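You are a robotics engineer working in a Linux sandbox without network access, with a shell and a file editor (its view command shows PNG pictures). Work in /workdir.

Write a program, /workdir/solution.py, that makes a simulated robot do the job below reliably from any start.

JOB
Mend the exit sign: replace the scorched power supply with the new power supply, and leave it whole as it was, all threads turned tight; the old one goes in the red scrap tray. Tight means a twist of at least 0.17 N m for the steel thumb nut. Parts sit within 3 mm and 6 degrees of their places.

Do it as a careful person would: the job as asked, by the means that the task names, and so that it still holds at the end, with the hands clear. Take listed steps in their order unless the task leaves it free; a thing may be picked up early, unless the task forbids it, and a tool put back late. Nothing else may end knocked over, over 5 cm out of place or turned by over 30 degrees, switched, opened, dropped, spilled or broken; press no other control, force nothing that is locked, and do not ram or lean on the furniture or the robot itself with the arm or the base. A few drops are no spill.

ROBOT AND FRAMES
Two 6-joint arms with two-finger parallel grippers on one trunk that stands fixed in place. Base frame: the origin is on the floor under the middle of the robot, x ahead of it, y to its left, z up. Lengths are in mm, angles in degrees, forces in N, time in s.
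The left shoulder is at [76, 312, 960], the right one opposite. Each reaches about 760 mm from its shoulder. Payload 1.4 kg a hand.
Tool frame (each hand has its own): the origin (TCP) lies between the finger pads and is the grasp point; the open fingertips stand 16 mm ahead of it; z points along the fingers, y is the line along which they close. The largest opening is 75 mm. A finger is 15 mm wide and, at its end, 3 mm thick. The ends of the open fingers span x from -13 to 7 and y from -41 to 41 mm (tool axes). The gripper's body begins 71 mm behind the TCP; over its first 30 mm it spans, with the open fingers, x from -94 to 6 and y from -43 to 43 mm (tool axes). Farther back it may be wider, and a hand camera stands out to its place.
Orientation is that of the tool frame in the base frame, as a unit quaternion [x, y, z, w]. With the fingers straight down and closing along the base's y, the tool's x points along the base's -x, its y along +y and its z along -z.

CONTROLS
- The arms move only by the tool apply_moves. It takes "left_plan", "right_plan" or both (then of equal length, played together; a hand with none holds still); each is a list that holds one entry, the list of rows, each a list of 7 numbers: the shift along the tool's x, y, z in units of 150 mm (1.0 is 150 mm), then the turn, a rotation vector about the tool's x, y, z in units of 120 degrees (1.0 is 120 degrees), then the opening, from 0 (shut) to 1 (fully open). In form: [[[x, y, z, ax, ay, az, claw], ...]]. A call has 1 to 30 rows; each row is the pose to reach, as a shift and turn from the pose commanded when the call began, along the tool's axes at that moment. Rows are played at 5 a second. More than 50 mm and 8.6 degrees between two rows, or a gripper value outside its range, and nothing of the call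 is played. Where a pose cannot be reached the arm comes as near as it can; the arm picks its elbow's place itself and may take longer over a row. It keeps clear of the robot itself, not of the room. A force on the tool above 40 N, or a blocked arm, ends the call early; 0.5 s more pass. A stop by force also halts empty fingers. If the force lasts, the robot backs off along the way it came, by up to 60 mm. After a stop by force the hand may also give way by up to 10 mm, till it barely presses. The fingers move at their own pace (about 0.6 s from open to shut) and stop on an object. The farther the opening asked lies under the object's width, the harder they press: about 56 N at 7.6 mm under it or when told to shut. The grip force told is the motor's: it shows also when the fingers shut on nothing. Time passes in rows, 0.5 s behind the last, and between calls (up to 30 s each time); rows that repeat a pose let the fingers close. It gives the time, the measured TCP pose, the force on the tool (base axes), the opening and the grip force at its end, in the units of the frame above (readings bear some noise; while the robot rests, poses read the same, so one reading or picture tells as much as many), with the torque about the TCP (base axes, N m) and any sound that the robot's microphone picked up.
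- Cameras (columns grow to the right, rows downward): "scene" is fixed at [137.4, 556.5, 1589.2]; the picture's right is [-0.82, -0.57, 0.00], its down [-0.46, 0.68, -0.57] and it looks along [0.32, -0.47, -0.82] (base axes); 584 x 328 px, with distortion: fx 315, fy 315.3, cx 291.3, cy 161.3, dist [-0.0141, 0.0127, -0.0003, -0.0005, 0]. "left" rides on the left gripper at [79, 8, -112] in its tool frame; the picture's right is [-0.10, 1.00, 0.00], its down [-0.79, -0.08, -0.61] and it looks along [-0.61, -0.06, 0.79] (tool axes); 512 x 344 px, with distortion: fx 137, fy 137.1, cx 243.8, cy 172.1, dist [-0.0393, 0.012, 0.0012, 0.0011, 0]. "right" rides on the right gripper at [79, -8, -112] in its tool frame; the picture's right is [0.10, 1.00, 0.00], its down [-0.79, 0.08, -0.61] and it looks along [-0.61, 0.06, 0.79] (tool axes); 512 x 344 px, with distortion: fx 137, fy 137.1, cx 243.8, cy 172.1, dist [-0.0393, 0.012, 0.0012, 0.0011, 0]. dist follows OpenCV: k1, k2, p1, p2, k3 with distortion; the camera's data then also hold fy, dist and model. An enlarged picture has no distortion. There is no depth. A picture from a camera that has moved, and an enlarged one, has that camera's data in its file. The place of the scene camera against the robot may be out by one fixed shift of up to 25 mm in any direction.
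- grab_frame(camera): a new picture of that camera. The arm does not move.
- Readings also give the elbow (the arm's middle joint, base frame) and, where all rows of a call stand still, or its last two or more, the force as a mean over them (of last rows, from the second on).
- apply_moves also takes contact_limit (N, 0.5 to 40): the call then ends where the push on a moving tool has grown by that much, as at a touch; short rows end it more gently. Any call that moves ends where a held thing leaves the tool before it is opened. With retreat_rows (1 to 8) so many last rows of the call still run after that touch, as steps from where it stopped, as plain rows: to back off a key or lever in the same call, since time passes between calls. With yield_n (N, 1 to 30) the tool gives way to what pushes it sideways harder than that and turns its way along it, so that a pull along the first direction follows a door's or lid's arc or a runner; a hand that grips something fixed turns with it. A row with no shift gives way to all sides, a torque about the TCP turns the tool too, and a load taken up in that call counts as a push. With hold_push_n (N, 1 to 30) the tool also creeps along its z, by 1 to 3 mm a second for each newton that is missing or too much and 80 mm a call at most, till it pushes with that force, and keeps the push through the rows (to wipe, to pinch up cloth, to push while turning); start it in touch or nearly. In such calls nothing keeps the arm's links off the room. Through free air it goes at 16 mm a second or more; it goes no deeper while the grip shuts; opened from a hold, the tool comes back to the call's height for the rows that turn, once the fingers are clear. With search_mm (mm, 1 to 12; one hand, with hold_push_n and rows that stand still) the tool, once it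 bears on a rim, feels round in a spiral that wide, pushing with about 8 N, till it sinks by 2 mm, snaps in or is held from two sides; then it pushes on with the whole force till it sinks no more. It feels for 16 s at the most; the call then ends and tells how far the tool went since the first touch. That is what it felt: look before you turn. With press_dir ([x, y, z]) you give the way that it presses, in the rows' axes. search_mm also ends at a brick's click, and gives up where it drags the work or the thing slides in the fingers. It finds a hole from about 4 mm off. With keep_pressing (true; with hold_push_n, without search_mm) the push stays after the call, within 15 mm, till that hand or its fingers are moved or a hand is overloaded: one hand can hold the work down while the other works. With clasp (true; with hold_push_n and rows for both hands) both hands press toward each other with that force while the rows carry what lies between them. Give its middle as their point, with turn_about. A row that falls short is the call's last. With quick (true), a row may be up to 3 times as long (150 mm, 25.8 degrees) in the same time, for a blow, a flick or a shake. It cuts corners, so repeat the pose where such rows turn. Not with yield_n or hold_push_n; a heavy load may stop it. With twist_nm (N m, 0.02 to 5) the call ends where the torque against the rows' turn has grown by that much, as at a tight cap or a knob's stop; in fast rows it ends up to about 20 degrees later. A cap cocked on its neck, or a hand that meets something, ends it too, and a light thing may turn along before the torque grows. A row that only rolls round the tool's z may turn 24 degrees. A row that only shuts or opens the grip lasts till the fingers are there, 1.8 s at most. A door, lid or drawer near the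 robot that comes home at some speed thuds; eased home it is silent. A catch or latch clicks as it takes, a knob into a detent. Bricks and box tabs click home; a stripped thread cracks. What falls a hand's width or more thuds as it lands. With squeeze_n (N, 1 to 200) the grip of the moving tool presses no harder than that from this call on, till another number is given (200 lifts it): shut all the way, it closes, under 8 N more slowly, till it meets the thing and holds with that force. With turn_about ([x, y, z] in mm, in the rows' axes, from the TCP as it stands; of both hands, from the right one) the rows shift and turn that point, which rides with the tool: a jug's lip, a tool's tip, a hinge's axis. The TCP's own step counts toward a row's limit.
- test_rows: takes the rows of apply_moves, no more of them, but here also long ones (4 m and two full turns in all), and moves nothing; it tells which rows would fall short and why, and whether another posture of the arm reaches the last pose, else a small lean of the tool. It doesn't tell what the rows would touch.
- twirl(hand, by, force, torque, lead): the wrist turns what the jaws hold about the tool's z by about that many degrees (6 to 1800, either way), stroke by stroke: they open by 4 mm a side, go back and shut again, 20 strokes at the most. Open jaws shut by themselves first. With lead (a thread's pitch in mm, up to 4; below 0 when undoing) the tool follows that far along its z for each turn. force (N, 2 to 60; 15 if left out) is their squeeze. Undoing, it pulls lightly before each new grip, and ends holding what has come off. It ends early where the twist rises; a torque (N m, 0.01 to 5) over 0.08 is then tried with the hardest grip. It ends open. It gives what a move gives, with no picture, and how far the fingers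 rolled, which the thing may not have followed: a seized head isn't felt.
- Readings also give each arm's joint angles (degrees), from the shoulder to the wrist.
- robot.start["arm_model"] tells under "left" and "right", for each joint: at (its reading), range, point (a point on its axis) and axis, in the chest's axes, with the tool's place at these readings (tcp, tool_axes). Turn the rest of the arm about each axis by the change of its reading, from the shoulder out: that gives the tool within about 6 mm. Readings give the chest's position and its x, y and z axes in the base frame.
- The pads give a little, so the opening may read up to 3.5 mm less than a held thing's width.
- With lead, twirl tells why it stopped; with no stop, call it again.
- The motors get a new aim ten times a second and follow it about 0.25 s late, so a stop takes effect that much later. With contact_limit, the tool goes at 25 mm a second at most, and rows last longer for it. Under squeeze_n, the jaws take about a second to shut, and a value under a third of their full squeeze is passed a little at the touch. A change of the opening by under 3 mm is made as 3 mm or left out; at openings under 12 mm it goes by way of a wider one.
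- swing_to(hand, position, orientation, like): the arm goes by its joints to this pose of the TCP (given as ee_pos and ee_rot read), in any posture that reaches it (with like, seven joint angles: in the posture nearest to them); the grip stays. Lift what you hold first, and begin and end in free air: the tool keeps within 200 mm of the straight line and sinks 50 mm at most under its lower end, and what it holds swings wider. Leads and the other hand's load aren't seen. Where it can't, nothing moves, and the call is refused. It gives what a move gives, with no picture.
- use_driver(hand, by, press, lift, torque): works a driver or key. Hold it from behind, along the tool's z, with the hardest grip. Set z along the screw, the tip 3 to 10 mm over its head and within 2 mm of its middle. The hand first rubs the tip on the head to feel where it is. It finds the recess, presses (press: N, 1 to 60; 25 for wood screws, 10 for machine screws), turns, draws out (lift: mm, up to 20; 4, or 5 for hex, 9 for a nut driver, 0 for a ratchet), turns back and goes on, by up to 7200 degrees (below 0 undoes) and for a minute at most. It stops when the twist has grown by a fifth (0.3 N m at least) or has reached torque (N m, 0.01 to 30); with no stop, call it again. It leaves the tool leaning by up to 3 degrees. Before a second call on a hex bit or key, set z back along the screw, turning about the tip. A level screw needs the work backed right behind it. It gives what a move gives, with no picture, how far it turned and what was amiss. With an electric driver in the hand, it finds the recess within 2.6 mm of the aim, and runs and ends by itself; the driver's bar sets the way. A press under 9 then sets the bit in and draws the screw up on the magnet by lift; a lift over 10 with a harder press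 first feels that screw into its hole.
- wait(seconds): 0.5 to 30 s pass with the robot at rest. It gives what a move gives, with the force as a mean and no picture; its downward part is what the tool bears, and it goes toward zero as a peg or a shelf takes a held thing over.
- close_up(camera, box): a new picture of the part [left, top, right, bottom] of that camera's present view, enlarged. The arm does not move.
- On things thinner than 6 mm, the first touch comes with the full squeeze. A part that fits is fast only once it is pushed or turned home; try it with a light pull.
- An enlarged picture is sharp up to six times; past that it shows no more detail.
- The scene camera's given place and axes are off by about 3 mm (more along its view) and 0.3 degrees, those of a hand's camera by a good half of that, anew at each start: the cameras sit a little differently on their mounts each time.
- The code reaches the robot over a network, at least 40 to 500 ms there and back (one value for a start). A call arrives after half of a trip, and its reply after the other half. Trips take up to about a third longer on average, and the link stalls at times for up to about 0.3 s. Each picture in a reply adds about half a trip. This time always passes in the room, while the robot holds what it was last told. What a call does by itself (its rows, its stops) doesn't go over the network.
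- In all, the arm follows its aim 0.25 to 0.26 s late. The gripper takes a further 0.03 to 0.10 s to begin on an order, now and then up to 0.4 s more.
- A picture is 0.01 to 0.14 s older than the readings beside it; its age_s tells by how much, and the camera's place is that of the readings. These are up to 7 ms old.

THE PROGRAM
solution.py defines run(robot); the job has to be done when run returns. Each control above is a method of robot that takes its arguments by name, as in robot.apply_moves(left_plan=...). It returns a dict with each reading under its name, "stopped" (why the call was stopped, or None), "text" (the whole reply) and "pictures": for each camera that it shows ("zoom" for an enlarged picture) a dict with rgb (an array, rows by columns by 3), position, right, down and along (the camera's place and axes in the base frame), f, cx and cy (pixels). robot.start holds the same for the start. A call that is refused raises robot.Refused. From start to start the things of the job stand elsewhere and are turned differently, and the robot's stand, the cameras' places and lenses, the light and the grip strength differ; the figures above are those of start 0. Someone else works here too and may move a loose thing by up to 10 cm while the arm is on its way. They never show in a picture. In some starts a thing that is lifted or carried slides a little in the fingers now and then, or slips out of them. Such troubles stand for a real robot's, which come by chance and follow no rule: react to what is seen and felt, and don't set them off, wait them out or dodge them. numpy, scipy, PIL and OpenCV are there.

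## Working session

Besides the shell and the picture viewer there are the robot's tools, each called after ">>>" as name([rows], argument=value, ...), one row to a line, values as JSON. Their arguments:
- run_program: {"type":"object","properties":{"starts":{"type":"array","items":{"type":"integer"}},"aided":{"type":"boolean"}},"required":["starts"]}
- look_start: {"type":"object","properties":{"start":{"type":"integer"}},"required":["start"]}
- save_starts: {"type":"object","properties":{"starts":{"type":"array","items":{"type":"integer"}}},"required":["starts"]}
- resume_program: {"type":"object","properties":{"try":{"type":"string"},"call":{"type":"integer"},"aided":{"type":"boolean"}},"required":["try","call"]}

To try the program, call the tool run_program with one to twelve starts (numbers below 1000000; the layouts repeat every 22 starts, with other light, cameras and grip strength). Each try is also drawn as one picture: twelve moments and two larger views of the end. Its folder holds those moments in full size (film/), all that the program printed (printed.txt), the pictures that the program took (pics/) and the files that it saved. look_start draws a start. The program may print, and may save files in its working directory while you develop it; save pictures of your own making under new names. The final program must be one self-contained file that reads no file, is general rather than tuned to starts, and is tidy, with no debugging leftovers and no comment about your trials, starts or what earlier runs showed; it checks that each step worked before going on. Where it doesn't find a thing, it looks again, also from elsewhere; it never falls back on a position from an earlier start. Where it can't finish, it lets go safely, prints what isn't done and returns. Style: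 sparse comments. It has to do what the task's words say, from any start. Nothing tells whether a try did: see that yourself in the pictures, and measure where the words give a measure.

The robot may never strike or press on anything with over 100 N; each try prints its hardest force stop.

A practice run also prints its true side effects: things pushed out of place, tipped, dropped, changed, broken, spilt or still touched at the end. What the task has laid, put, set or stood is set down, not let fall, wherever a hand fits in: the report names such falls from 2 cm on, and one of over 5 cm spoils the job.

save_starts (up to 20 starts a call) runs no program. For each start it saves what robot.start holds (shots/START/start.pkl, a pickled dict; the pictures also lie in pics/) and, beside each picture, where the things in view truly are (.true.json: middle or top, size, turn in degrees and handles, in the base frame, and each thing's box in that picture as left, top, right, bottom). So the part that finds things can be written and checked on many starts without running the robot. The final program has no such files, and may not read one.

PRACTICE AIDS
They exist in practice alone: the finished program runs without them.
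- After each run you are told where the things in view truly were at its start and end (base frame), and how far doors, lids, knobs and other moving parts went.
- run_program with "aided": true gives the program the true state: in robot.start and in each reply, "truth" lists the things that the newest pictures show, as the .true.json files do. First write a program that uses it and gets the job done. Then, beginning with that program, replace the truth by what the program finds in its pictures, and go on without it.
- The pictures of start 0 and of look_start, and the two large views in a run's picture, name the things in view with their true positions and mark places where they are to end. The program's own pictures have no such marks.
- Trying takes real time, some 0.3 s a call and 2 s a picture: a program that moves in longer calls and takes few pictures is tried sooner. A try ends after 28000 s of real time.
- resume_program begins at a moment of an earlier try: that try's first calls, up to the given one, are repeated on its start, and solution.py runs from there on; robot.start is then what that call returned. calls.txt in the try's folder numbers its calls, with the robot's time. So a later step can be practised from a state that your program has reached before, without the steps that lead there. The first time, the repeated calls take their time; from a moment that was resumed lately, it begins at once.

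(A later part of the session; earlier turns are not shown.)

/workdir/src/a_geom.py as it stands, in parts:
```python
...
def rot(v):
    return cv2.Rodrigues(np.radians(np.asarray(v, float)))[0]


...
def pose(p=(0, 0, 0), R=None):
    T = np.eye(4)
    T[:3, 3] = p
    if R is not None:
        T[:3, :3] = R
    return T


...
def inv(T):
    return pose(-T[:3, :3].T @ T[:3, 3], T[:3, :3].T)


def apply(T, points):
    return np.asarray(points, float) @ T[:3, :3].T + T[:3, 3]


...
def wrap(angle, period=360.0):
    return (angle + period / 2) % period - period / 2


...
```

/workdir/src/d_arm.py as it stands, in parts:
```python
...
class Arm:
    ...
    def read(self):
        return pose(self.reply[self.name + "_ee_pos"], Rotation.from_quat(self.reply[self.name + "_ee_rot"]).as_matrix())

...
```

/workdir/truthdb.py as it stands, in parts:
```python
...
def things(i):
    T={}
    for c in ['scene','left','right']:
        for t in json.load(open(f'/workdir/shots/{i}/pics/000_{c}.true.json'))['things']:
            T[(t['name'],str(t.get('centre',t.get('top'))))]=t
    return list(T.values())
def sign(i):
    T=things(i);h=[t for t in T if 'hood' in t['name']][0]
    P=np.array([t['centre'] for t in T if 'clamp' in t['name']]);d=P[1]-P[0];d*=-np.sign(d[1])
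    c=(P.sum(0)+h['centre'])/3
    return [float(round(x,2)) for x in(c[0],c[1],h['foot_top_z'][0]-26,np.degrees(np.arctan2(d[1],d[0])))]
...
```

```bash
cd /workdir && cat src/a_geom.py src/b_shapes.py src/c_vision.py
```

```text
"""Mends the exit sign: takes it apart, swaps the power supply and builds it up again."""
import itertools

import cv2
import numpy as np
from scipy.spatial.transform import Rotation


# ---------------------------------------------------------------- geometry (mm, degrees)

def rot(v):
    return cv2.Rodrigues(np.radians(np.asarray(v, float)))[0]


def rotvec(T):
    return Rotation.from_matrix(T[:3, :3]).as_rotvec(degrees=True)


def pose(p=(0, 0, 0), R=None):
    T = np.eye(4)
    T[:3, 3] = p
    if R is not None:
        T[:3, :3] = R
    return T


def shift(x=0.0, y=0.0, z=0.0):
    return pose((x, y, z))


def turn(x=0.0, y=0.0, z=0.0):
    return pose(R=rot((x, y, z)))


def inv(T):
    return pose(-T[:3, :3].T @ T[:3, 3], T[:3, :3].T)


def apply(T, points):
    return np.asarray(points, float) @ T[:3, :3].T + T[:3, 3]


def as_pose(v):
    return pose(v[:3], rot(v[3:]))


def as_vector(T):
    return np.r_[T[:3, 3], rotvec(T)]


def between(A, B, s):
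    return A @ as_pose(s * as_vector(inv(A) @ B))


def wrap(angle, period=360.0):
    return (angle + period / 2) % period - period / 2


def yaw_of(T):
    return np.degrees(np.arctan2(T[1, 0], T[0, 0]))


def tilt_of(T):
    return np.degrees(np.arccos(np.clip(T[2, 2], -1, 1)))


def norm(v):
    return np.linalg.norm(v, axis=-1)


def unit(v):
    return v / np.maximum(norm(v), 1e-9)[..., None]


# ---------------------------------------------------------------- shapes

TABLE, WOOD, ALU, GREEN, WHITE, BLACK, STEEL, BLUE, FINGER, OTHER = range(10)

# Typical look of each material: log brightness, log red/green, log blue/yellow, and their spread.
LOOK = np.array([[0.0, -0.15, -0.12], [0.0, 0.27, -0.55], [0.25, 0.04, -0.10], [-0.45, -0.8, -0.2],
                 [0.65, 0.02, -0.07], [-0.8, 0.04, -0.05], [-0.05, 0.04, -0.08], [-0.35, -0.6, 0.75],
                 [-0.95, 0.05, -0.12], [0.0, 0.0, -0.1]])
SPREAD = np.array([[0.35, 0.04, 0.05], [0.4, 0.05, 0.08], [0.4, 0.05, 0.08], [0.5, 0.25, 0.3],
                   [0.2, 0.04, 0.05], [0.25, 0.05, 0.06], [0.45, 0.04, 0.06], [0.5, 0.2, 0.15],
                   [0.2, 0.06, 0.08], [2.0, 1.0, 1.0]])


class Prism:
    """A convex solid between two matching polygons."""

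    def __init__(self, bottom, top, material, bevel=0.0, traced=True):
        bottom, top = np.array(bottom, float), np.array(top, float)
        n = len(bottom)
        self.corners = V = np.vstack([bottom, top])
        self.material, self.bevel, self.traced = material, bevel, traced
        self.middle = V.mean(0)
        self.radius = norm(V - self.middle).max()
        i = np.arange(n)
        j = (i + 1) % n
        caps = [np.cross(p - p.mean(0), p[j] - p.mean(0)).sum(0) for p in (bottom, top)]
        normals = unit(np.vstack([np.cross(top[j] - bottom, top - bottom[j])] + caps))
        centres = np.vstack([(bottom + bottom[j] + top + top[j]) / 4, bottom.mean(0), top.mean(0)])
        self.normals = normals * np.sign(((centres - self.middle) * normals).sum(1))[:, None]
        self.offsets = (self.normals * centres).sum(1)
        # Each edge: its two corners and its two faces.
        self.edges = np.vstack([np.c_[i, j, i, np.full(n, n)], np.c_[i + n, j + n, i, np.full(n, n + 1)],
                                np.c_[j, j + n, i, j]])

    def hit(self, origin, rays):
        """Distance along each unit ray to the solid; inf where it misses."""
        out = np.full(len(rays), np.inf)
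        to = self.middle - origin
        near = np.flatnonzero(to @ to - (rays @ to) ** 2 <= self.radius ** 2)
        if len(near):
            rate = rays[near] @ self.normals.T
            rate[np.abs(rate) < 1e-9] = 1e-9
            t = (self.offsets - self.normals @ origin) / rate
            enter = np.where(rate < 0, t, -np.inf).max(1)
            leave = np.where(rate > 0, t, np.inf).min(1)
            out[near] = np.where((enter < leave) & (enter > 0), enter, np.inf)
        return out

    def outline(self, eye, spacing):
        """Points on the outline as seen from eye, with the outward direction at each."""
        front = self.normals @ eye > self.offsets
        e = self.edges[front[self.edges[:, 2]] != front[self.edges[:, 3]]]
        a, b = self.corners[e[:, 0]], self.corners[e[:, 1]]
        length = norm(b - a)
        count = np.where(length > 0.5, np.ceil(length / spacing), 0).astype(int)
        k = np.repeat(np.arange(len(e)), count)
        s = (np.arange(len(k)) - np.repeat(np.cumsum(count) - count, count) + 0.5) / count[k]
        points = a[k] + s[:, None] * (b - a)[k]
        out = unit(np.cross((b - a)[k], points - eye))
        n1, n2 = self.normals[e[k, 2]], self.normals[e[k, 3]]
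        out *= np.sign((out * (n1 + n2)).sum(1))[:, None]
        rounding = (out * (n1 + n2)).sum(1) / (1 + (n1 * n2).sum(1)) - 1
        self.last = e[k], s  #DEV
        return points - self.bevel * rounding[:, None] * out, out


def slab(polygon, z0, z1, material, **kw):
    return Prism([(x, y, z0) for x, y in polygon], [(x, y, z1) for x, y in polygon], material, **kw)


def box(x0, x1, y0, y1, z0, z1, material, **kw):
    return slab([(x0, y0), (x1, y0), (x1, y1), (x0, y1)], z0, z1, material, **kw)


def disc(x, y, r, z0, z1, material, sides=32, **kw):
    a = np.arange(sides) * 2 * np.pi / sides
    r = r / np.cos(np.pi / sides)
    return slab(np.c_[x + r * np.cos(a), y + r * np.sin(a)], z0, z1, material, **kw)


# The sign's frame: on the bench under the middle of the hood, x along the arrow, y away from the robot.
STUD_X, DECK, STUD_TOP = 134.0, 26.3, 82.0
HOOD_HEIGHT, CLAMP_HEIGHT, NUT_HEIGHT, SUPPLY_HEIGHT = 36.0, 40.7, 15.0, 24.0

BENCH = [box(-1500, 1500, -400, 110, -20, 0, TABLE, traced=False)]
BOARD = ([box(-175, 175, -50, 50, -0.2, 12.25, WOOD, bevel=1.6), box(-155, 155, -33.9, 33.9, 12.25, DECK, ALU, bevel=0.8)]
         + [disc(x, y, 3.25, 12.25, 13.25, STEEL, sides=12) for x in (-165, 165) for y in (-40, 40)]
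         + [disc(x, 0, 3, DECK, STUD_TOP, STEEL, sides=12) for x in (-STUD_X, STUD_X)])
HOOD = ([box(-115, 115, -27.9, 27.9, 0, HOOD_HEIGHT, GREEN, bevel=0.8),
         slab([(68, -18.9), (93.6, 0), (68, 18.9)], HOOD_HEIGHT, HOOD_HEIGHT + 0.1, WHITE)]
        + [box(*stroke, HOOD_HEIGHT, HOOD_HEIGHT + 0.1, WHITE) for stroke in (
            (42.9, 69, -6.7, 6.7), (-62.5, -55.1, -18.1, 18.1), (-56, -48, 11.6, 18.1), (-56, -48, -18.1, -11.6),
            (-56, -49, -2.8, 3.6), (-25.2, -17.8, -18.1, 18.1), (-15.4, -0.5, 11.6, 18.1), (-11.7, -4.3, -18.1, 12))])
CLAMP = [box(-17, 17.8, -21, 21, 0, CLAMP_HEIGHT, BLACK, bevel=0.7),
         box(16, 28.8, -21, 21, HOOD_HEIGHT + 0.3, CLAMP_HEIGHT, BLACK, bevel=0.7)]
NUT = [disc(0, 0, 12.1, 0, NUT_HEIGHT, STEEL)]
SUPPLY = [box(-37, 37, -12, 12, 0, SUPPLY_HEIGHT, BLUE, bevel=0.8)]

# Cross-sections of a finger in the tool frame: z, front x, back x, inner y, outer y.
FINGER_SECTIONS = [(16, 2.5, -0.8, 0, 1.5), (14.5, 6, -5.4, 0, 3.0), (11, 6, -9.3, 0, 3.3), (-5, 6, -21.4, -0.1, 6.3),
                   (-9, 6, -26.2, 0.5, 6.5), (-25, 6, -40.5, 1.4, 12.8), (-45, 6, -64.4, 4.4, 21.3),
                   (-52, 6, -94, 3, 26), (-71, 6, -94, 3, 27)]


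def gripper_solids(width):
    solids = [box(-94, 6, -50, 50, -101, -68, FINGER, traced=False),
              disc(-44, 0, 30, -200, -101, FINGER, sides=8, traced=False)]
    for side in (-1, 1):
        cuts = [[(x, side * (width / 2 + y), z) for x, y in ((front, inner), (front, outer), (back, outer), (back, inner))]
                for z, front, back, inner, outer in FINGER_SECTIONS]
        solids += [Prism(a, b, FINGER, traced=a[0][2] > -40) for a, b in zip(cuts, cuts[1:])]
    return solids


# ---------------------------------------------------------------- seeing

def colour_features(rgb):
    log = np.log(rgb.astype(np.float32) + 6)
    r, g, b = log[..., 0], log[..., 1], log[..., 2]
    return np.stack([(r + g + b) / 3, r - g, b - (r + g) / 2], -1)


def sample(image, uv):
    uv = np.asarray(uv, np.float32)
    flat = uv.reshape(-1, 2)
    grid = np.zeros((-(-max(len(flat), 1) // 1024) * 1024, 2), np.float32)
    grid[:len(flat)] = flat
    out = cv2.remap(image, grid.reshape(-1, 1024, 2), None, cv2.INTER_LINEAR, borderMode=cv2.BORDER_REPLICATE)
    return out.reshape((-1,) + image.shape[2:])[:len(flat)].reshape(uv.shape[:-1] + image.shape[2:])


class Picture:
    def __init__(self, data):
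        self.rgb = np.asarray(data["rgb"]).astype(np.float32)
        self.features = colour_features(cv2.GaussianBlur(self.rgb, (0, 0), 0.7))
        self.size = np.array(self.rgb.shape[1::-1])
        self.focal = np.array([data["f"], data.get("fy", data["f"])], float)
        self.centre = np.array([data["cx"], data["cy"]], float)
        self.dist = np.asarray(data.get("dist", np.zeros(5)), float)
        axes = np.column_stack([data["right"], data["down"], data["along"]])
        self.given = pose(data["position"], Rotation.from_matrix(axes).as_matrix())

    def project(self, points):
        xy = points[..., :2] / np.maximum(points[..., 2:], 1.0)
        if self.dist.any():
            k1, k2, p1, p2, k3 = self.dist
            x, y = xy[..., 0], xy[..., 1]
            r2 = np.minimum(x * x + y * y, 6.0)
            radial = 1 + r2 * (k1 + r2 * (k2 + r2 * k3))
            xy = np.stack([x * radial + 2 * p1 * x * y + p2 * (r2 + 2 * x * x),
                           y * radial + p1 * (r2 + 2 * y * y) + 2 * p2 * x * y], -1)
        return xy * self.focal + self.centre

    def shows(self, points, margin=4):
        uv = self.project(points)
        return (points[..., 2] > 20) & ((uv > margin) & (uv < self.size - 1 - margin)).all(-1)


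def cast(scene, rays):
    """Distance and material of what each ray from the camera meets. scene: (solids, pose in camera)."""
    depth, material = np.full(len(rays), np.inf), np.full(len(rays), OTHER)
    for solids, T in scene:
        eye, local = inv(T)[:3, 3], rays @ T[:3, :3]
        for solid in solids:
            d = solid.hit(eye, local)
            nearer = d < depth
            depth[nearer], material[nearer] = d[nearer], solid.material
    return depth, material


def visible_edges(picture, solids, T, others, spacing=7.0):
    """Outline points of the solids that the picture shows against another material."""
    eye = inv(T)[:3, 3]
    points, outs, inner = [], [], []
    tags = []  #DEV
    for solid in solids:
        if solid.traced:
            distance = max(norm(solid.middle - eye) - solid.radius / 2, 60)
            p, out = solid.outline(eye, spacing * distance / picture.focal[0])
            points.append(p)
            outs.append(out)
            inner.append(np.full(len(p), solid.material))
            tags.append(np.c_[np.full(len(p), solids.index(solid)), solid.last[0], solid.last[1]])  #DEV
    points, outs, inner = np.vstack(points), np.vstack(outs), np.concatenate(inner)
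    keep = picture.shows(apply(T, points))
    points, outs, inner = points[keep], outs[keep], inner[keep]
    tags = np.vstack(tags)[keep]  #DEV
    P, out = apply(T, points), outs @ T[:3, :3].T
    pixel = P[:, 2:] / picture.focal[0]
    steps = (-2.5, -0.8, 1.2, 3.5)
    depth, material = cast([(solids, T)] + others, unit(np.vstack([P + (k * pixel + 0.2 * (k > 0)) * out
                                                                   for k in steps])))
    depth, material = depth.reshape(4, -1), material.reshape(4, -1)
    outer = material[2]
    keep = ((material[0] == inner) & (material[1] == inner) & (outer != inner) & (material[3] == outer)
            & (depth[2] > norm(P) - 2 - 4 * pixel[:, 0]) & (depth[1] > norm(P) - 6 - 8 * pixel[:, 0])
            & (contrast(inner, outer)[1] > 1.6))
    visible_edges.tags = tags[keep]  #DEV
    return points[keep], outs[keep], inner[keep], outer[keep]


def contrast(inner, outer):
    """Weights that turn the colour step between two materials into 1, and how distinct that step is."""
    step = LOOK[outer] - LOOK[inner]
    weights = step / (SPREAD[outer] ** 2 + SPREAD[inner] ** 2)
    size = (weights * step).sum(-1)
    return weights / np.maximum(size, 1e-6)[..., None], np.sqrt(size)


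def edge_profiles(picture, T, edges, reach):
    """For each edge point, how well the expected colour step fits at each offset across the edge."""
    points, outs, inner, outer = edges
    P, out = apply(T, points), outs @ T[:3, :3].T
    uv = picture.project(P)
    along = unit(picture.project(P + 0.1 * np.cross(out, unit(P))) - uv)
    normal = along[:, ::-1] * (1, -1)
    normal *= np.sign((normal * (picture.project(P + 0.1 * out) - uv)).sum(1))[:, None]
    t = np.arange(-reach - 3, reach + 4)
    profile = sample(picture.features, uv[:, None] + t[:, None] * normal[:, None])
    level = (profile * contrast(inner, outer)[0][:, None]).sum(-1)
    step = (level[:, 4:-2] + level[:, 5:-1] - level[:, 2:-4] - level[:, 1:-5]) / 2
    return uv, normal, along, step


def find_edges(picture, T, edges, reach):
    """The pixel of each edge point in the picture, the edge's normal, and whether it was found."""
    uv, normal, along, step = edge_profiles(picture, T, edges, reach + 1)
    peak = (step[:, 1:-1] >= step[:, :-2]) & (step[:, 1:-1] >= step[:, 2:]) & (step[:, 1:-1] > 0.16)
    t = np.arange(-reach, reach + 1)
    score = np.where(peak, np.minimum(step[:, 1:-1], 0.5) * (1 - 0.5 * np.abs(t) / reach), 0)
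    uv = uv + t[score.argmax(1), None] * normal
    fine = np.arange(-3, 3.01, 0.5)
    for _ in range(2):
        line = uv[:, None] + fine[:, None] * normal[:, None]
        rgb = sum(sample(picture.rgb, line + k * along[:, None]) for k in (-1.2, 0, 1.2))
        change = unit(rgb[:, -3:].mean(1) - rgb[:, :3].mean(1))
        slope = np.maximum((np.diff(rgb, axis=1) * change[:, None]).sum(-1), 0) ** 2
        uv = uv + ((slope @ (fine[1:] - 0.25)) / (slope.sum(1) + 1e-6))[:, None] * normal
    return uv, normal, score.max(1) > 0


class Fit:
    """Pose of some solids in the camera, refined on their edges from a guess with the given spread."""

    def __init__(self, picture, solids, guess, spread, others=(), reaches=(8, 4, 2), pivot=None, begin=None):
        pivot = np.eye(4) if pivot is None else pivot
        spread = np.asarray(spread, float)
        self.T = guess if begin is None else begin
        self.share, self.count, self.sigma = 0.0, 0, spread
        for reach in reaches:
            edges = visible_edges(picture, solids, self.T, list(others))
            if len(edges[0]) < 8:
                self.share, self.count = 0.0, 0
                return
            uv, normal, found = find_edges(picture, self.T, edges, reach)
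            local = apply(inv(pivot), edges[0])
            F = self.T @ pivot
            for scale in np.geomspace(max(reach * 0.6, 0.8), max(reach * 0.15, 0.5), 5):
                P = apply(F, local)
                at = picture.project(P)
                error = ((uv - at) * normal).sum(1)
                pull = np.stack([((picture.project(P + 0.01 * axis) - at) * normal).sum(1) / 0.01
                                 for axis in F[:3, :3].T], 1)
                J = np.hstack([pull, np.radians(np.cross(local, pull))])
                weight = found / (1 + (error / scale) ** 2) ** 2 / (2 * scale) ** 2
                H = (J.T * weight) @ J + np.diag(spread ** -2.0)
                pulled = (J.T * weight) @ error - as_vector(inv(guess @ pivot) @ F) / spread ** 2
                F = F @ as_pose(np.linalg.solve(H, pulled))
            self.T = F @ inv(pivot)
        good = found & (np.abs(error) < 1.2)
        self.share, self.count = good.mean(), int(good.sum())
        self.information = H
        self.sigma = np.sqrt(np.diag(np.linalg.inv(H)))
        self.debug = at, uv, normal, good, error, edges, visible_edges.tags  #DEV
```

```bash
cd /workdir && cat src/d_arm.py dev.py devlog.py known.py exbase.py ex1.py mk.sh rl.py dv.py mt.py truthdb.py | cut -c1-220
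```

```text
# ---------------------------------------------------------------- the arms

JOINTS = [0, 1, 3, 4, 5, 6]
# How far each joint trails its command: against its motion, and always.
DRAG = np.array([0.2, 0.78, 0.45, 0.35, 0.28, 0.35])
DROOP = np.array([0.0, -0.15, 0.0, 0.0, 0.0, 0.0])
# Spread of the unknowns of an arm: joint offsets, pose of its base, sag of three joints, place of the tool.
ERROR_SPREAD = np.r_[2, 2, 3, 3.5, 3, 3, 25, 25, 25, 0.2, 0.2, 2, 0.6, 0.6, 0.6, 0.7, 0.7, 0.7]
GEAR_PLAY = np.array([0.14, 0.05, 0.06, 0.14, 0.14, 0.16])


class Trouble(Exception):
    """A step did not work out."""


class Stopped(Trouble):
    """The robot ended a move early."""


class Arm:
    """One arm. Poses are the tool's true ones in the sign's frame, unless they are called nominal."""

    def __init__(self, robot, name):
        self.robot, self.name, self.reply = robot, name, robot.start
        model = robot.start["arm_model"][name]
        chest = pose(robot.start["chest position"], Rotation.from_matrix(np.transpose(robot.start["chest axes"])).as_matrix())
        self.zero = np.array(model["at"])[JOINTS]
        self.limits = np.array(model["range"])[JOINTS]
        self.points = apply(chest, np.array(model["point"])[JOINTS])
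        self.axes = unit(np.array(model["axis"])[JOINTS] @ chest[:3, :3].T)
        self.home = chest @ pose(model["tcp"], Rotation.from_matrix(np.transpose(model["tool_axes"])).as_matrix())
        upper, fore = unit(np.diff(self.points[1:4], axis=0))
        self.limits[2, 0] = self.zero[2] - np.degrees(np.arccos(upper @ fore)) + 14
        view = robot.start["pictures"][name]
        self.lens = Picture(view)
        self.mount = inv(self.read()) @ self.lens.given
        self.base = np.eye(4)
        self.errors = np.zeros(len(ERROR_SPREAD))
        self.sightings = []
        self.q = self.zero.copy()
        self.command, self.q_command = self.read(), self.q.copy()
        self.opening = 75.0
        self.correction = np.eye(4)

    def read(self):
        return pose(self.reply[self.name + "_ee_pos"], Rotation.from_quat(self.reply[self.name + "_ee_rot"]).as_matrix())

    @property
    def width(self):
        return self.reply[self.name + "_width"]

    @property
    def tool(self):
        return self.forward(self.q)[0] @ self.correction

    def nominal(self, q):
        """The tool's pose in the base frame as the robot reckons it, and its Jacobian."""
        R, t, axes, points = np.eye(3), np.zeros(3), [], []
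        for axis, point, angle in zip(self.axes, self.points, q - self.zero):
            axes.append(R @ axis)
            points.append(R @ point + t)
            R = R @ rot(axis * angle)
            t = points[-1] - R @ point
        T = pose(t, R) @ self.home
        return T, np.vstack([np.radians(np.cross(axes, T[:3, 3] - points)).T, np.transpose(axes)])

    def forward(self, q, errors=None):
        e = self.errors if errors is None else errors
        q = q + e[:6]
        q[1:4] += e[12:15] * self.nominal(q)[1][2, 1:4] / 8
        T, J = self.nominal(q)
        base = as_pose(e[6:12]) @ self.base
        return base @ T @ pose(e[15:18]), np.kron(np.eye(2), base[:3, :3]) @ J

    @staticmethod
    def gap(A, B):
        return np.r_[B[:3, 3] - A[:3, 3], rotvec(B[:3, :3] @ A[:3, :3].T)]

    def solve(self, T, q=None, forward=None):
        """Joint angles for a pose, or None where it is out of reach."""
        q = np.array(self.q if q is None else q, float)
        for _ in range(25):
            at, J = (forward or self.forward)(q)
            gap = self.gap(at, T)
            if np.abs(gap).max() < 0.01:
                return q
            step = np.linalg.solve(J.T @ J + 1e-4 * np.eye(6), J.T @ gap)
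            q = np.clip(q + step * min(1, 30 / np.abs(step).max()), self.limits[:, 0] + 2, self.limits[:, 1] - 2)
        return None

    def learn(self, seen, sigma):
        """Refits the arm's errors to all the poses at which the tool has been seen."""
        J = self.forward(self.q)[1] * GEAR_PLAY
        whiten = np.linalg.inv(np.linalg.cholesky(J @ J.T + np.diag(np.square(sigma))))
        self.sightings = [s for s in self.sightings if np.abs(s[0] - self.q).max() > 4][-24:] + [(self.q, seen, whiten)]

        def residuals(e):
            return np.concatenate([W @ self.gap(self.forward(q, e)[0], T) for q, T, W in self.sightings]
                                  + [e / ERROR_SPREAD])

        for _ in range(3 if len(self.sightings) < 4 else 1):
            r = residuals(self.errors)
            slope = np.column_stack([(residuals(self.errors + 0.01 * d) - r) / 0.01 for d in np.eye(len(self.errors))])
            self.errors = self.errors - np.linalg.lstsq(slope, r, rcond=None)[0]

    def take(self, reply):
        self.reply = reply
        angles = np.array(reply[self.name + "_joint angles"])[JOINTS]
        at, J = self.nominal(angles)
        weight = np.r_[3.0, 3.0, 3.0, 8.0, 8.0, 8.0]
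        self.q = angles + np.linalg.lstsq(np.vstack([J * weight[:, None], 12 * np.eye(6)]),
                                          np.r_[self.gap(at, self.read()) * weight, np.zeros(6)], rcond=None)[0]

    def play(self, commands, opening=None, **options):
        """Sends joint commands as rows; the opening is in mm."""
        self.opening = self.opening if opening is None else opening
        while len(commands):
            rows, begin = [], inv(self.command)
            for q in commands[:30]:
                step = as_vector(begin @ self.nominal(q)[0])
                if norm(step[3:]) > 170:
                    break
                rows.append([float(v) for v in (*step[:3] / 150, *step[3:] / 120, np.clip(self.opening / 75, 0, 1))])
            self.take(self.robot.apply_moves(**{self.name + "_plan": [rows]}, **options))
            self.q_command = self.q if self.reply["stopped"] else commands[len(rows) - 1]
            self.command = self.nominal(self.q_command)[0]
            commands = commands[len(rows):]
            if self.reply["stopped"]:
                raise Stopped(self.reply["stopped"])

    def swing(self, T):
        """Goes by the joints to a nominal pose, which also makes the commanded pose known."""
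        q = self.solve(T, forward=self.nominal)
        self.take(self.robot.swing_to(hand=self.name, position=T[:3, 3].tolist(),
                                      orientation=Rotation.from_matrix(T[:3, :3]).as_quat().tolist(),
                                      like=np.insert(q, 2, 0).tolist()))
        self.command, self.q_command = T, q

    def trace(self, poses, pace=25.0, begin=None, q=None):
        """Joint angles, row by row, along straight lines through the poses; None where that is out of reach."""
        at, q, path = self.forward(self.q)[0] if begin is None else begin, self.q if q is None else q, []
        for T in poses:
            gap = self.gap(at, T)
            count = int(np.ceil(max(norm(gap[:3]) / pace, norm(gap[3:]) / 6.5, 0.01)))
            for k in range(1, count + 1):
                q = self.solve(between(at, T, k / count), q)
                if q is None:
                    return None
                path.append(q)
            at = T
        return path

    def follow(self, path, opening=None, ease=True, **options):
        """Plays a joint path, leading each joint by its drag."""
        path = [self.q] + list(path)
        if ease:
            path[-1:] = [path[-1] + s * (path[-2] - path[-1]) for s in (0.4, 0.1, 0)]
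        lead, commands = np.clip(self.q_command - self.q - DROOP, -DRAG, DRAG), []
        for before, q in zip(path, path[1:]):
            lead = np.clip(lead + 6 * (q - before), -DRAG, DRAG)
            commands.append(q + lead + DROOP)
        self.play(self.spaced(commands), opening, **options)

    def spaced(self, commands):
        """The commands with more between them where a row would be too long."""
        out, before = [], self.q_command
        for q in commands:
            gap = self.gap(self.nominal(before)[0], self.nominal(q)[0])
            count = int(np.ceil(max(norm(gap[:3]) / 45, norm(gap[3:]) / 8.2, 0.01)))
            out += [before + (q - before) * k / count for k in range(1, count + 1)]
            before = q
        return out

    def move(self, *poses, pace=25.0, opening=None, **options):
        path = self.trace(poses, pace)
        if path is None:
            raise Trouble(f"a pose is out of the {self.name} arm's reach")
        self.correction = np.eye(4)
        self.follow(path, opening, **options)

    def grip(self, opening, rows=4, **options):
        self.play([self.q_command] * rows, opening, **options)

    def picture(self, zoom=1.0, at=None):
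        """An undistorted picture of the hand's camera, centred on a point of the sign's frame."""
        size = self.lens.size
        half = size / (2 * zoom)
        centre = size / 2 if at is None else self.lens.project(apply(inv(self.tool @ self.mount), at))
        centre = np.clip(centre, half, size - half)
        frame = [int(round(v)) for v in (*(centre - half), *(centre + half))]
        return Picture(self.robot.close_up(camera=self.name, box=frame)["pictures"]["zoom"])


np.set_printoptions(precision=2,suppress=True,linewidth=200)
_dbg=open('dbg.txt','w')
_R=[None]
def dbg(*a):
    print(f'[{_R[0]._n-1 if _R[0] else 0}]',*[round(float(x),2) if isinstance(x,(float,np.floating)) else x for x in a],file=_dbg,flush=True)
def show(A,tag=''):
    L=A.reply;n=A.name
    dbg(tag,'t',L['time'],'p',A.tool[:3,3],'q',A.q.round(1),'lag',A.q_command-A.q,'F',L[n+'_contact_force'],'T',L[n+'_wrist_torque'],'w',L[n+'_width'],L[n+'_grasp_force'],L['stopped'] or '',*[(k,v) for k,v in L.items() i
def snap(P,fits,tag=''):
    im=P.rgb.astype(np.uint8).copy()
    for F in fits:
        if not hasattr(F,'debug'):continue
        at,uv,n,good=F.debug[:4]
        for a,g in zip(at,good):
            cv2.circle(im,tuple(int(round(x*16)) for x in a),12,(0,255,255) if g else (255,0,0),-1,cv2.LINE_AA,4)
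    cv2.imwrite(f'v{_R[0]._n-1:04d}_{tag}.jpg',im[...,::-1],[cv2.IMWRITE_JPEG_QUALITY,92])
def tru(S,key):
    return [(apply(inv(S),t['centre']).round(1).tolist(),round(float(wrap(t['yaw']-yaw_of(S)))),t['tilt']) for t in getattr(_R[0],'__dict__').get('truth',[]) if key in t['name']]
import pickle as _pk, time as _tm
class Logged:
    def __init__(s,r):
        s._r=r; _R[0]=s; s.start=r.start; s.Refused=r.Refused; s._f=open('log.pkl','wb'); s._n=0; s._put('start',{},r.start)
    def _put(s,name,kw,rep):
        d=dict(rep); d['pictures']={c:{a:b for a,b in p.items() if a!='rgb'} for c,p in dict(rep.get('pictures',{})).items()} if name in('start','grab_frame','close_up') else {}
        _pk.dump((s._n,name,kw,d),s._f); s._f.flush(); s._n+=1
        if 'truth' in rep: s.truth=rep['truth']
    def __getattr__(s,name):
        f=getattr(s._r,name)
        def call(**kw):
            try: rep=f(**kw)
            except s.Refused as e:
                s._put(name,kw,{'refused':str(e)}); raise
            s._put(name,kw,rep); return rep
        return call
SIGNS= {(137.4, 556.5, 1589.2): [507.67, 101.0, 740.0, -87.54], (-22.5, 476.8, 1620.6): [512.0, 46.0, 747.0, -83.26], (180.6, 207.8, 1723.6): [515.0, 88.0, 731.0, -91.34], (169.2, 134.4, 1758.8): [484.33, 106.0, 746.0, -
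def known_sign(robot):
    p=robot.start['pictures']['scene']['position'];k=min(SIGNS,key=lambda k:np.linalg.norm(p-k));v=SIGNS[k]
    return pose(v[:3],rot([0,0,v[3]]))
FINGERS_DOWN=pose(R=np.array([[0,-1,0],[-1,0,0],[0,0,-1.]]))
def hand(p,yaw,pitch): return pose(p)@turn(z=yaw)@FINGERS_DOWN@turn(y=-pitch)
PARTS={'hood':[HOOD,shift(0,0,DECK)],'cl':[CLAMP,shift(-134,0,DECK)],'cr':[CLAMP,shift(134,0,DECK)@turn(z=180)],'nl':[NUT,shift(-134,0,67)],'nr':[NUT,shift(134,0,67)]}
def look(A,at,zoom=2,first=False,tag='',learn=True):
    P=A.picture(zoom,at);T=inv(A.tool@A.mount)
    oth=[(BENCH,T),(gripper_solids(A.width),inv(A.mount))]
    sol=BOARD+[Prism(*apply(Tp,s.corners).reshape(2,-1,3),s.material,s.bevel,traced=first) for S_,Tp in PARTS.values() for s in S_]
    F=Fit(P,sol,T,[10,10,10,4,4,4] if first else [3,3,3,.6,.6,.6],oth,reaches=(30,20,12,8,4,2) if first else (12,6,3,2),pivot=pose(A.tool[:3,3]))
    seen=inv(F.T)@inv(A.mount);g=A.gap(A.forward(A.q)[0],seen)
    if F.share>0.5 and learn:A.learn(seen,F.sigma*2+[.2,.2,.2,.05,.05,.05])
    A.correction=inv(A.forward(A.q)[0])@seen
    snap(P,[F],tag);A.info=(F.share,F.count,F.sigma,g)
    return seen
def setup(robot,name,S):
    A=Arm(robot,name);A.base=inv(S);s=-1 if name=='left' else 1
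    A.swing(S@hand((s*110,-130,170),s*20,20))
    P=A.picture(3,apply(A.tool,[0,0,-5]))
    F=Fit(P,gripper_solids(A.width),inv(A.mount),[2,2,2,.15,.15,.15],[([box(-5000,5000,-5000,5000,900,910,WHITE,traced=False)],np.eye(4))],reaches=(14,8,4,2))
    dbg('mount',as_vector(A.mount@F.T),F.share);A.mount=inv(F.T);snap(P,[F],'fingers')
    look(A,(0,0,30),2,True);dbg(A.info)
    A.move(hand((s*120,0,130),s*20,25));look(A,(s*100,0,30),1.6,True);dbg(A.info)
    return A
def run(robot):
    robot=Logged(robot);S=known_sign(robot);rng=np.random.default_rng(1)
    A=setup(robot,'right',S)
    def nudge(A,d,mode):
        J=A.forward(A.q)[1]
        if mode[0]=='arm': dq=np.r_[np.linalg.solve(J[:3,:3],d),0,0,0]
        else: dq=np.linalg.solve(J,np.r_[d,0,0,0])
        lead=A.q_command-A.q
        act=np.abs(dq)>0.03
        l1=np.where(act,np.sign(dq)*DRAG+DROOP,lead)
        n=mode[1]
        A.play([A.q+l1+dq*k/n for k in range(0,n+1)])
    for mode in(('arm',2),('arm',8),('all',2),('all',8)):
        for rep in range(4):
            tgt=np.array([134,0,108])+rng.normal(0,2,3)
            A.move(hand(tgt+[0,0,20],30,25));A.move(hand(tgt,30,25),pace=5)
            E=[]
            for k in range(5):
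                e=tgt-look(A,(125,0,40),2,learn=k==0)[:3,3];E.append(e)
                if k<4:nudge(A,e,mode)
            dbg(mode,*[e.round(1) for e in E],A.info[0],A.info[2][:3])
    for k in range(4):
        A.take(robot.wait(seconds=0.7));dbg('wait',look(A,(125,0,40),2,learn=False)[:3,3],A.forward(A.q)[0][:3,3])
#!/bin/bash
cd /workdir; cat src/*.py dev.py devlog.py known.py "$@" > solution.py; python3 -m py_compile solution.py
import pickle,numpy as np,glob,json
from PIL import Image
from scipy.spatial.transform import Rotation as Rot
np.set_printoptions(precision=2,suppress=True,linewidth=200)
def rdir(n): n=str(n).split("_"); return glob.glob(f"/workdir/runs/{int(n[0]):03d}_"+("start"+n[1] if len(n)>1 else "*"))[0]
def load(n):
    f=open(rdir(n)+'/log.pkl','rb');L=[]
    while True:
        try:L.append(pickle.load(f))
        except EOFError:return L
def pic(fn):
    p=json.load(open(fn[:-4]+'.json'))
    for k in('position','right','down','along','dist'):
        if k in p:p[k]=np.array(p[k],float)
    p['rgb']=np.array(Image.open(fn).convert('RGB'));return p
from rl import *
import cv2
def draw(P,fits,sc=2,text=''):
    im=cv2.resize(P.rgb.astype(np.uint8),None,fx=sc,fy=sc,interpolation=cv2.INTER_CUBIC)
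    for F in fits:
        if not hasattr(F,'debug'):continue
        at,uv,n,good=F.debug[:4]
        for a,g in zip(at,good):
            cv2.circle(im,tuple(int(round(x*16)) for x in (a+.5)*sc-.5),20,(0,255,255) if g else (255,0,0),-1,cv2.LINE_AA,4)
    cv2.putText(im,text,(4,14),0,0.45,(255,0,255),1,cv2.LINE_AA)
    return im
def save(ims,n=2,fn='tmp/m1.png'):
    h=max(i.shape[0] for i in ims);w=max(i.shape[1] for i in ims)
    M=np.zeros((h*((len(ims)+n-1)//n),w*n,3),np.uint8)
    for k,i in enumerate(ims):M[(k//n)*h:(k//n)*h+i.shape[0],(k%n)*w:(k%n)*w+i.shape[1]]=i
    Image.fromarray(M).save(fn)
import sys
from PIL import Image, ImageDraw
out=sys.argv[1]; n=int(sys.argv[2]); sc=float(sys.argv[3])
ims=[]
for f in sys.argv[4:]:
    im=Image.open(f).convert('RGB')
    if sc!=1: im=im.resize((int(im.size[0]*sc),int(im.size[1]*sc)),Image.LANCZOS)
    ImageDraw.Draw(im).text((4,4),'/'.join(f.split('/')[1:]).replace('pics/',''),fill=(255,0,255)); ims.append(im)
w=max(i.size[0] for i in ims);h=max(i.size[1] for i in ims)
M=Image.new('RGB',(w*n,h*((len(ims)+n-1)//n)))
for k,im in enumerate(ims): M.paste(im,((k%n)*w,(k//n)*h))
M.save(out)
import json,pickle,numpy as np
def things(i):
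    T={}
    for c in ['scene','left','right']:
        for t in json.load(open(f'/workdir/shots/{i}/pics/000_{c}.true.json'))['things']:
            T[(t['name'],str(t.get('centre',t.get('top'))))]=t
    return list(T.values())
def sign(i):
    T=things(i);h=[t for t in T if 'hood' in t['name']][0]
    P=np.array([t['centre'] for t in T if 'clamp' in t['name']]);d=P[1]-P[0];d*=-np.sign(d[1])
    c=(P.sum(0)+h['centre'])/3
    return [float(round(x,2)) for x in(c[0],c[1],h['foot_top_z'][0]-26,np.degrees(np.arctan2(d[1],d[0])))]
if __name__=='__main__':
    D={}
    for i in range(24):
        s=pickle.load(open(f'/workdir/shots/{i}/start.pkl','rb'))
        D[tuple(float(x) for x in s['pictures']['scene']['position'])]=sign(i)
    print('SIGNS=',D)
    print('''def known_sign(robot):
    p=robot.start['pictures']['scene']['position'];k=min(SIGNS,key=lambda k:np.linalg.norm(p-k));v=SIGNS[k];print('match',np.linalg.norm(p-k))
    return pose(v[:3],rot([0,0,v[3]]))''')
```

View /workdir/start0/pics/000_scene.png

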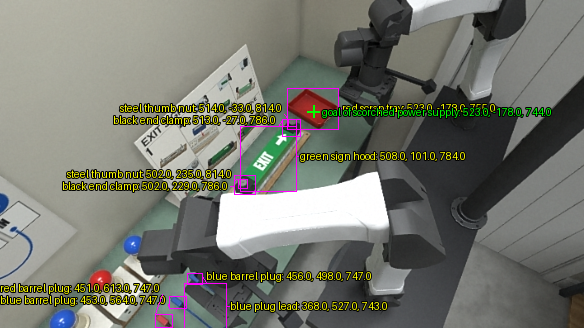

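```bash
cd /workdir && ls runs runs/010_start18 runs/008_start3 runs/008_start3/pics | head -120; cat shots/0/pics/000_scene.true.json | head -c 3500
```

```text
runs:
003_start3
004_start3
005_start3
006_start3
007_start3
007_start5
008_start13
008_start18
008_start3
008_start8
009_start11
009_start17
009_start3
009_start4
009_start5
009_start9
010_start18

runs/008_start3:
calls.txt
film
film.png
log.pkl
pics
printed.txt
solution.py

runs/008_start3/pics:
000_left.json
000_left.png
000_right.json
000_right.png
000_scene.json
000_scene.png
003_zoom.json
003_zoom.png
007_zoom.json
007_zoom.png
010_zoom.json
010_zoom.png
011_left.json
011_left.png
014_zoom.json
014_zoom.png
016_zoom.json
016_zoom.png
018_zoom.json
018_zoom.png
021_zoom.json
021_zoom.png
023_zoom.json
023_zoom.png
025_zoom.json
025_zoom.png
028_zoom.json
028_zoom.png
033_zoom.json
033_zoom.png
036_zoom.json
036_zoom.png
040_zoom.json
040_zoom.png
041_right.json
041_right.png
043_zoom.json
043_zoom.png
046_zoom.json
046_zoom.png
048_zoom.json
048_zoom.png
051_zoom.json
051_zoom.png
053_zoom.json
053_zoom.png
055_zoom.json
055_zoom.png
058_zoom.json
058_zoom.png

runs/010_start18:
calls.txt
dbg.txt
film
film.png
log.pkl
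pics
printed.txt
solution.py
v0002_fingers.jpg
v0003_.jpg
v0005_.jpg
v0008_.jpg
v0010_.jpg
v0012_.jpg
v0014_.jpg
v0016_.jpg
v0019_.jpg
v0021_.jpg
v0023_.jpg
v0025_.jpg
v0027_.jpg
v0030_.jpg
v0032_.jpg
v0034_.jpg
v0036_.jpg
v0038_.jpg
v0041_.jpg
v0043_.jpg
v0045_.jpg
v0047_.jpg
v0049_.jpg
v0052_.jpg
v0054_.jpg
v0056_.jpg
v0058_.jpg
v0060_.jpg
v0063_.jpg
v0065_.jpg
v0067_.jpg
{"time_s": 0.0, "things": [{"name": "green sign hood", "centre": [508.0, 101.0, 784.0], "size": [230.0, 56.0, 36.0], "yaw": -87.0, "tilt": 0, "foot_top_z": [766.0, 802.0], "box": [240, 126, 296, 191]}, {"name": "black end clamp", "centre": [502.0, 229.0, 786.0], "size": [46.0, 42.0, 41.0], "yaw": -87.0, "tilt": 0, "foot_top_z": [766.0, 807.0], "box": [234, 175, 255, 194]}, {"name": "black end clamp", "centre": [513.0, -27.0, 786.0], "size": [46.0, 42.0, 41.0], "yaw": 93.0, "tilt": 0, "foot_top_z": [766.0, 807.0], "box": [282, 119, 300, 136]}, {"name": "new power supply", "centre": [473.0, 403.0, 752.0], "size": [74.0, 24.0, 24.0], "yaw": -125.0, "tilt": 0, "foot_top_z": [740.0, 764.0]}, {"name": "steel thumb nut", "centre": [502.0, 235.0, 814.0], "size": [25.0, 25.0, 15.0], "yaw": -87.0, "tilt": 0, "foot_top_z": [807.0, 822.0], "box": [238, 179, 247, 188]}, {"name": "steel thumb nut", "centre": [514.0, -33.0, 814.0], "size": [25.0, 25.0, 15.0], "yaw": -87.0, "tilt": 0, "foot_top_z": [807.0, 822.0], "box": [288, 119, 296, 126]}, {"name": "scrap tray", "top": [523.0, -178.0, 744.0], "size": [109.0, 144.0], "yaw": -96.0}, {"name": "blue plug lead", "centre": [368.0, 527.0, 743.0], "corners": [[431.0, 563.0, 747.0], [323.0, 548.0, 742.0], [333.0, 498.0, 742.0], [434.0, 497.0, 747.0]], "top_z": 747.0, "box": [184, 283, 226, 330]}, {"name": "red plug lead", "centre": [363.0, 643.0, 743.0], "corners": [[425.0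, 678.0, 747.0], [322.0, 666.0, 742.0], [322.0, 619.0, 742.0], [428.0, 612.0, 747.0]], "top_z": 747.0}, {"name": "blue barrel plug", "centre": [456.0, 498.0, 747.0], "size": [14.0, 14.0, 50.0], "yaw": -87.0, "tilt": 90, "foot_top_z": [740.0, 754.0], "box": [187, 273, 202, 284]}, {"name": "blue barrel plug", "centre": [453.0, 564.0, 747.0], "size": [14.0, 14.0, 50.0], "yaw": -87.0, "tilt": 90, "foot_top_z": [740.0, 754.0], "box": [169, 296, 186, 308]}, {"name": "red barrel plug", "centre": [451.0, 613.0, 747.0], "size": [14.0, 14.0, 50.0], "yaw": -87.0, "tilt": 90, "foot_top_z": [740.0, 754.0], "box": [155, 314, 172, 327]}, {"name": "red scrap tray", "centre": [523.0, -178.0, 755.0], "size": [115.0, 150.0, 30.0], "yaw": -96.0, "tilt": 0, "foot_top_z": [740.0, 770.0], "box": [287, 88, 338, 129]}, {"name": "red barrel plug", "centre": [448.0, 679.0, 747.0], "size": [14.0, 14.0, 50.0], "yaw": -87.0, "tilt": 90, "foot_top_z": [740.0, 754.0]}]}
```

```bash
cd /workdir && python3 mt.py tmp/m1.png 2 1.0 runs/010_start18/v0003_.jpg runs/010_start18/v0005_.jpg runs/010_start18/v0010_.jpg runs/010_start18/v0002_fingers.jpg; cat > tmp/lay.py <<'E'
import sys;sys.path.insert(0,'/workdir')
from truthdb import *
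exec(open('/workdir/src/a_geom.py').read())
for i in range(22):
    s=sign(i);S=pose(s[:3],rot([0,0,s[3]]));T=things(i)
    def f(k):
        t=[t for t in T if t['name']==k]
        return [(apply(inv(S),x['centre'])[:2].round().astype(int).tolist(),int(wrap(x['yaw']-s[3],180))) for x in t][:1]
    oth=[apply(inv(S),t['centre'])[:2] for t in T if 'plug' in t['name']]
    print(i,[round(x) for x in s],'sup',f('new power supply'),'tray',f('red scrap tray'),'L',apply(inv(S),[60,300,0])[:2].round(),'R',apply(inv(S),[60,-300,0])[:2].round(),'plugX',max([round(o[0]) for o in oth]) if oth else None)
E
python3 tmp/lay.py
```

```text
0 [508, 101, 740, -88] sup [([-303, -22], -37)] tray [([279, 3], -8)] L [-218. -439.] R [ 381. -464.] plugX -399
1 [512, 46, 747, -83] sup [([-329, -102], -64)] tray [([310, -92], 21)] L [-305. -419.] R [ 291. -489.] plugX -400
2 [515, 88, 731, -91] sup [([-314, 12], 60)] tray [([254, -55], -28)] L [-201. -460.] R [ 399. -446.] plugX -399
3 [484, 106, 746, -83] sup [([-301, 15], -19)] tray [([302, 83], 6)] L [-241. -400.] R [ 355. -468.] plugX -399
4 [509, -24, 738, -93] sup [([-302, -116], -64)] tray [([321, -43], 30)] L [-303. -464.] R [ 297. -436.] plugX -400
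5 [508, -51, 741, -92] sup [([-275, 53], 5)] tray [([297, -93], -28)] L [-337. -459.] R [ 263. -440.] plugX -399
6 [528, 33, 739, -95] sup [([-335, -114], 81)] tray [([325, -7], 31)] L [-224. -490.] R [ 373. -436.] plugX -400
7 [506, 103, 737, -85] sup [([-93, -150], -56)] tray [([280, 59], 3)] L [-238. -426.] R [ 360. -482.] plugX -400
8 [490, 25, 739, -88] sup [([-231, -9], 86)] tray [([309, -45], -22)] L [-290. -420.] R [ 309. -442.] plugX -400
9 [479, -38, 738, -90] sup [([-307, 76], 31)] tray [([315, -52], 13)] L [-335. -422.] R [ 265. -417.] plugX -400
10 [483, 133, 746, -83] sup [([-277, -68], 6)] tray [([277, -43], -27)] L [-215. -400.] R [ 380. -471.] plugX -400
11 [480, 7, 733, -85] sup [([-217, -110], 49)] tray [([314, -45], -21)] L [-326. -394.] R [ 272. -443.] plugX -400
12 [469, 80, 733, -86] sup [([-47, -88], 10)] tray [([311, -30], -24)] L [-250. -391.] R [ 348. -436.] plugX -400
13 [490, -260, 747, -131] sup [([-45, -154], -60)] tray [([287, -106], 18)] L [-144. -691.] R [ 311. -300.] plugX None
14 [513, 90, 744, -86] sup [([-208, -86], -53)] tray [([285, -40], -20)] L [-239. -438.] R [ 359. -478.] plugX -400
15 [513, 83, 737, -85] sup [([-15, -157], 61)] tray [([251, -74], -21)] L [-253. -434.] R [ 345. -483.] plugX -432
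16 [499, 68, 737, -84] sup [([-321, 36], 89)] tray [([318, -64], -21)] L [-277. -412.] R [ 319. -476.] plugX -399
17 [474, -270, 743, -133] sup [([-165, -127], -57)] tray [([295, -51], -25)] L [-129. -692.] R [ 306. -280.] plugX None
18 [527, 93, 730, -88] sup [([-235, 90], -14)] tray [([275, -46], 9)] L [-226. -459.] R [ 374. -482.] plugX -399
19 [525, 88, 746, -84] sup [([-2, -82], 7)] tray [([315, -62], -24)] L [-262. -439.] R [ 335. -505.] plugX -399
20 [531, 41, 747, -97] sup [([-121, -118], 67)] tray [([258, -95], -28)] L [-202. -498.] R [ 394. -428.] plugX -400
21 [502, 23, 740, -96] sup [([-196, -142], -62)] tray [([303, -80], 23)] L [-229. -468.] R [ 368. -405.] plugX -400
```

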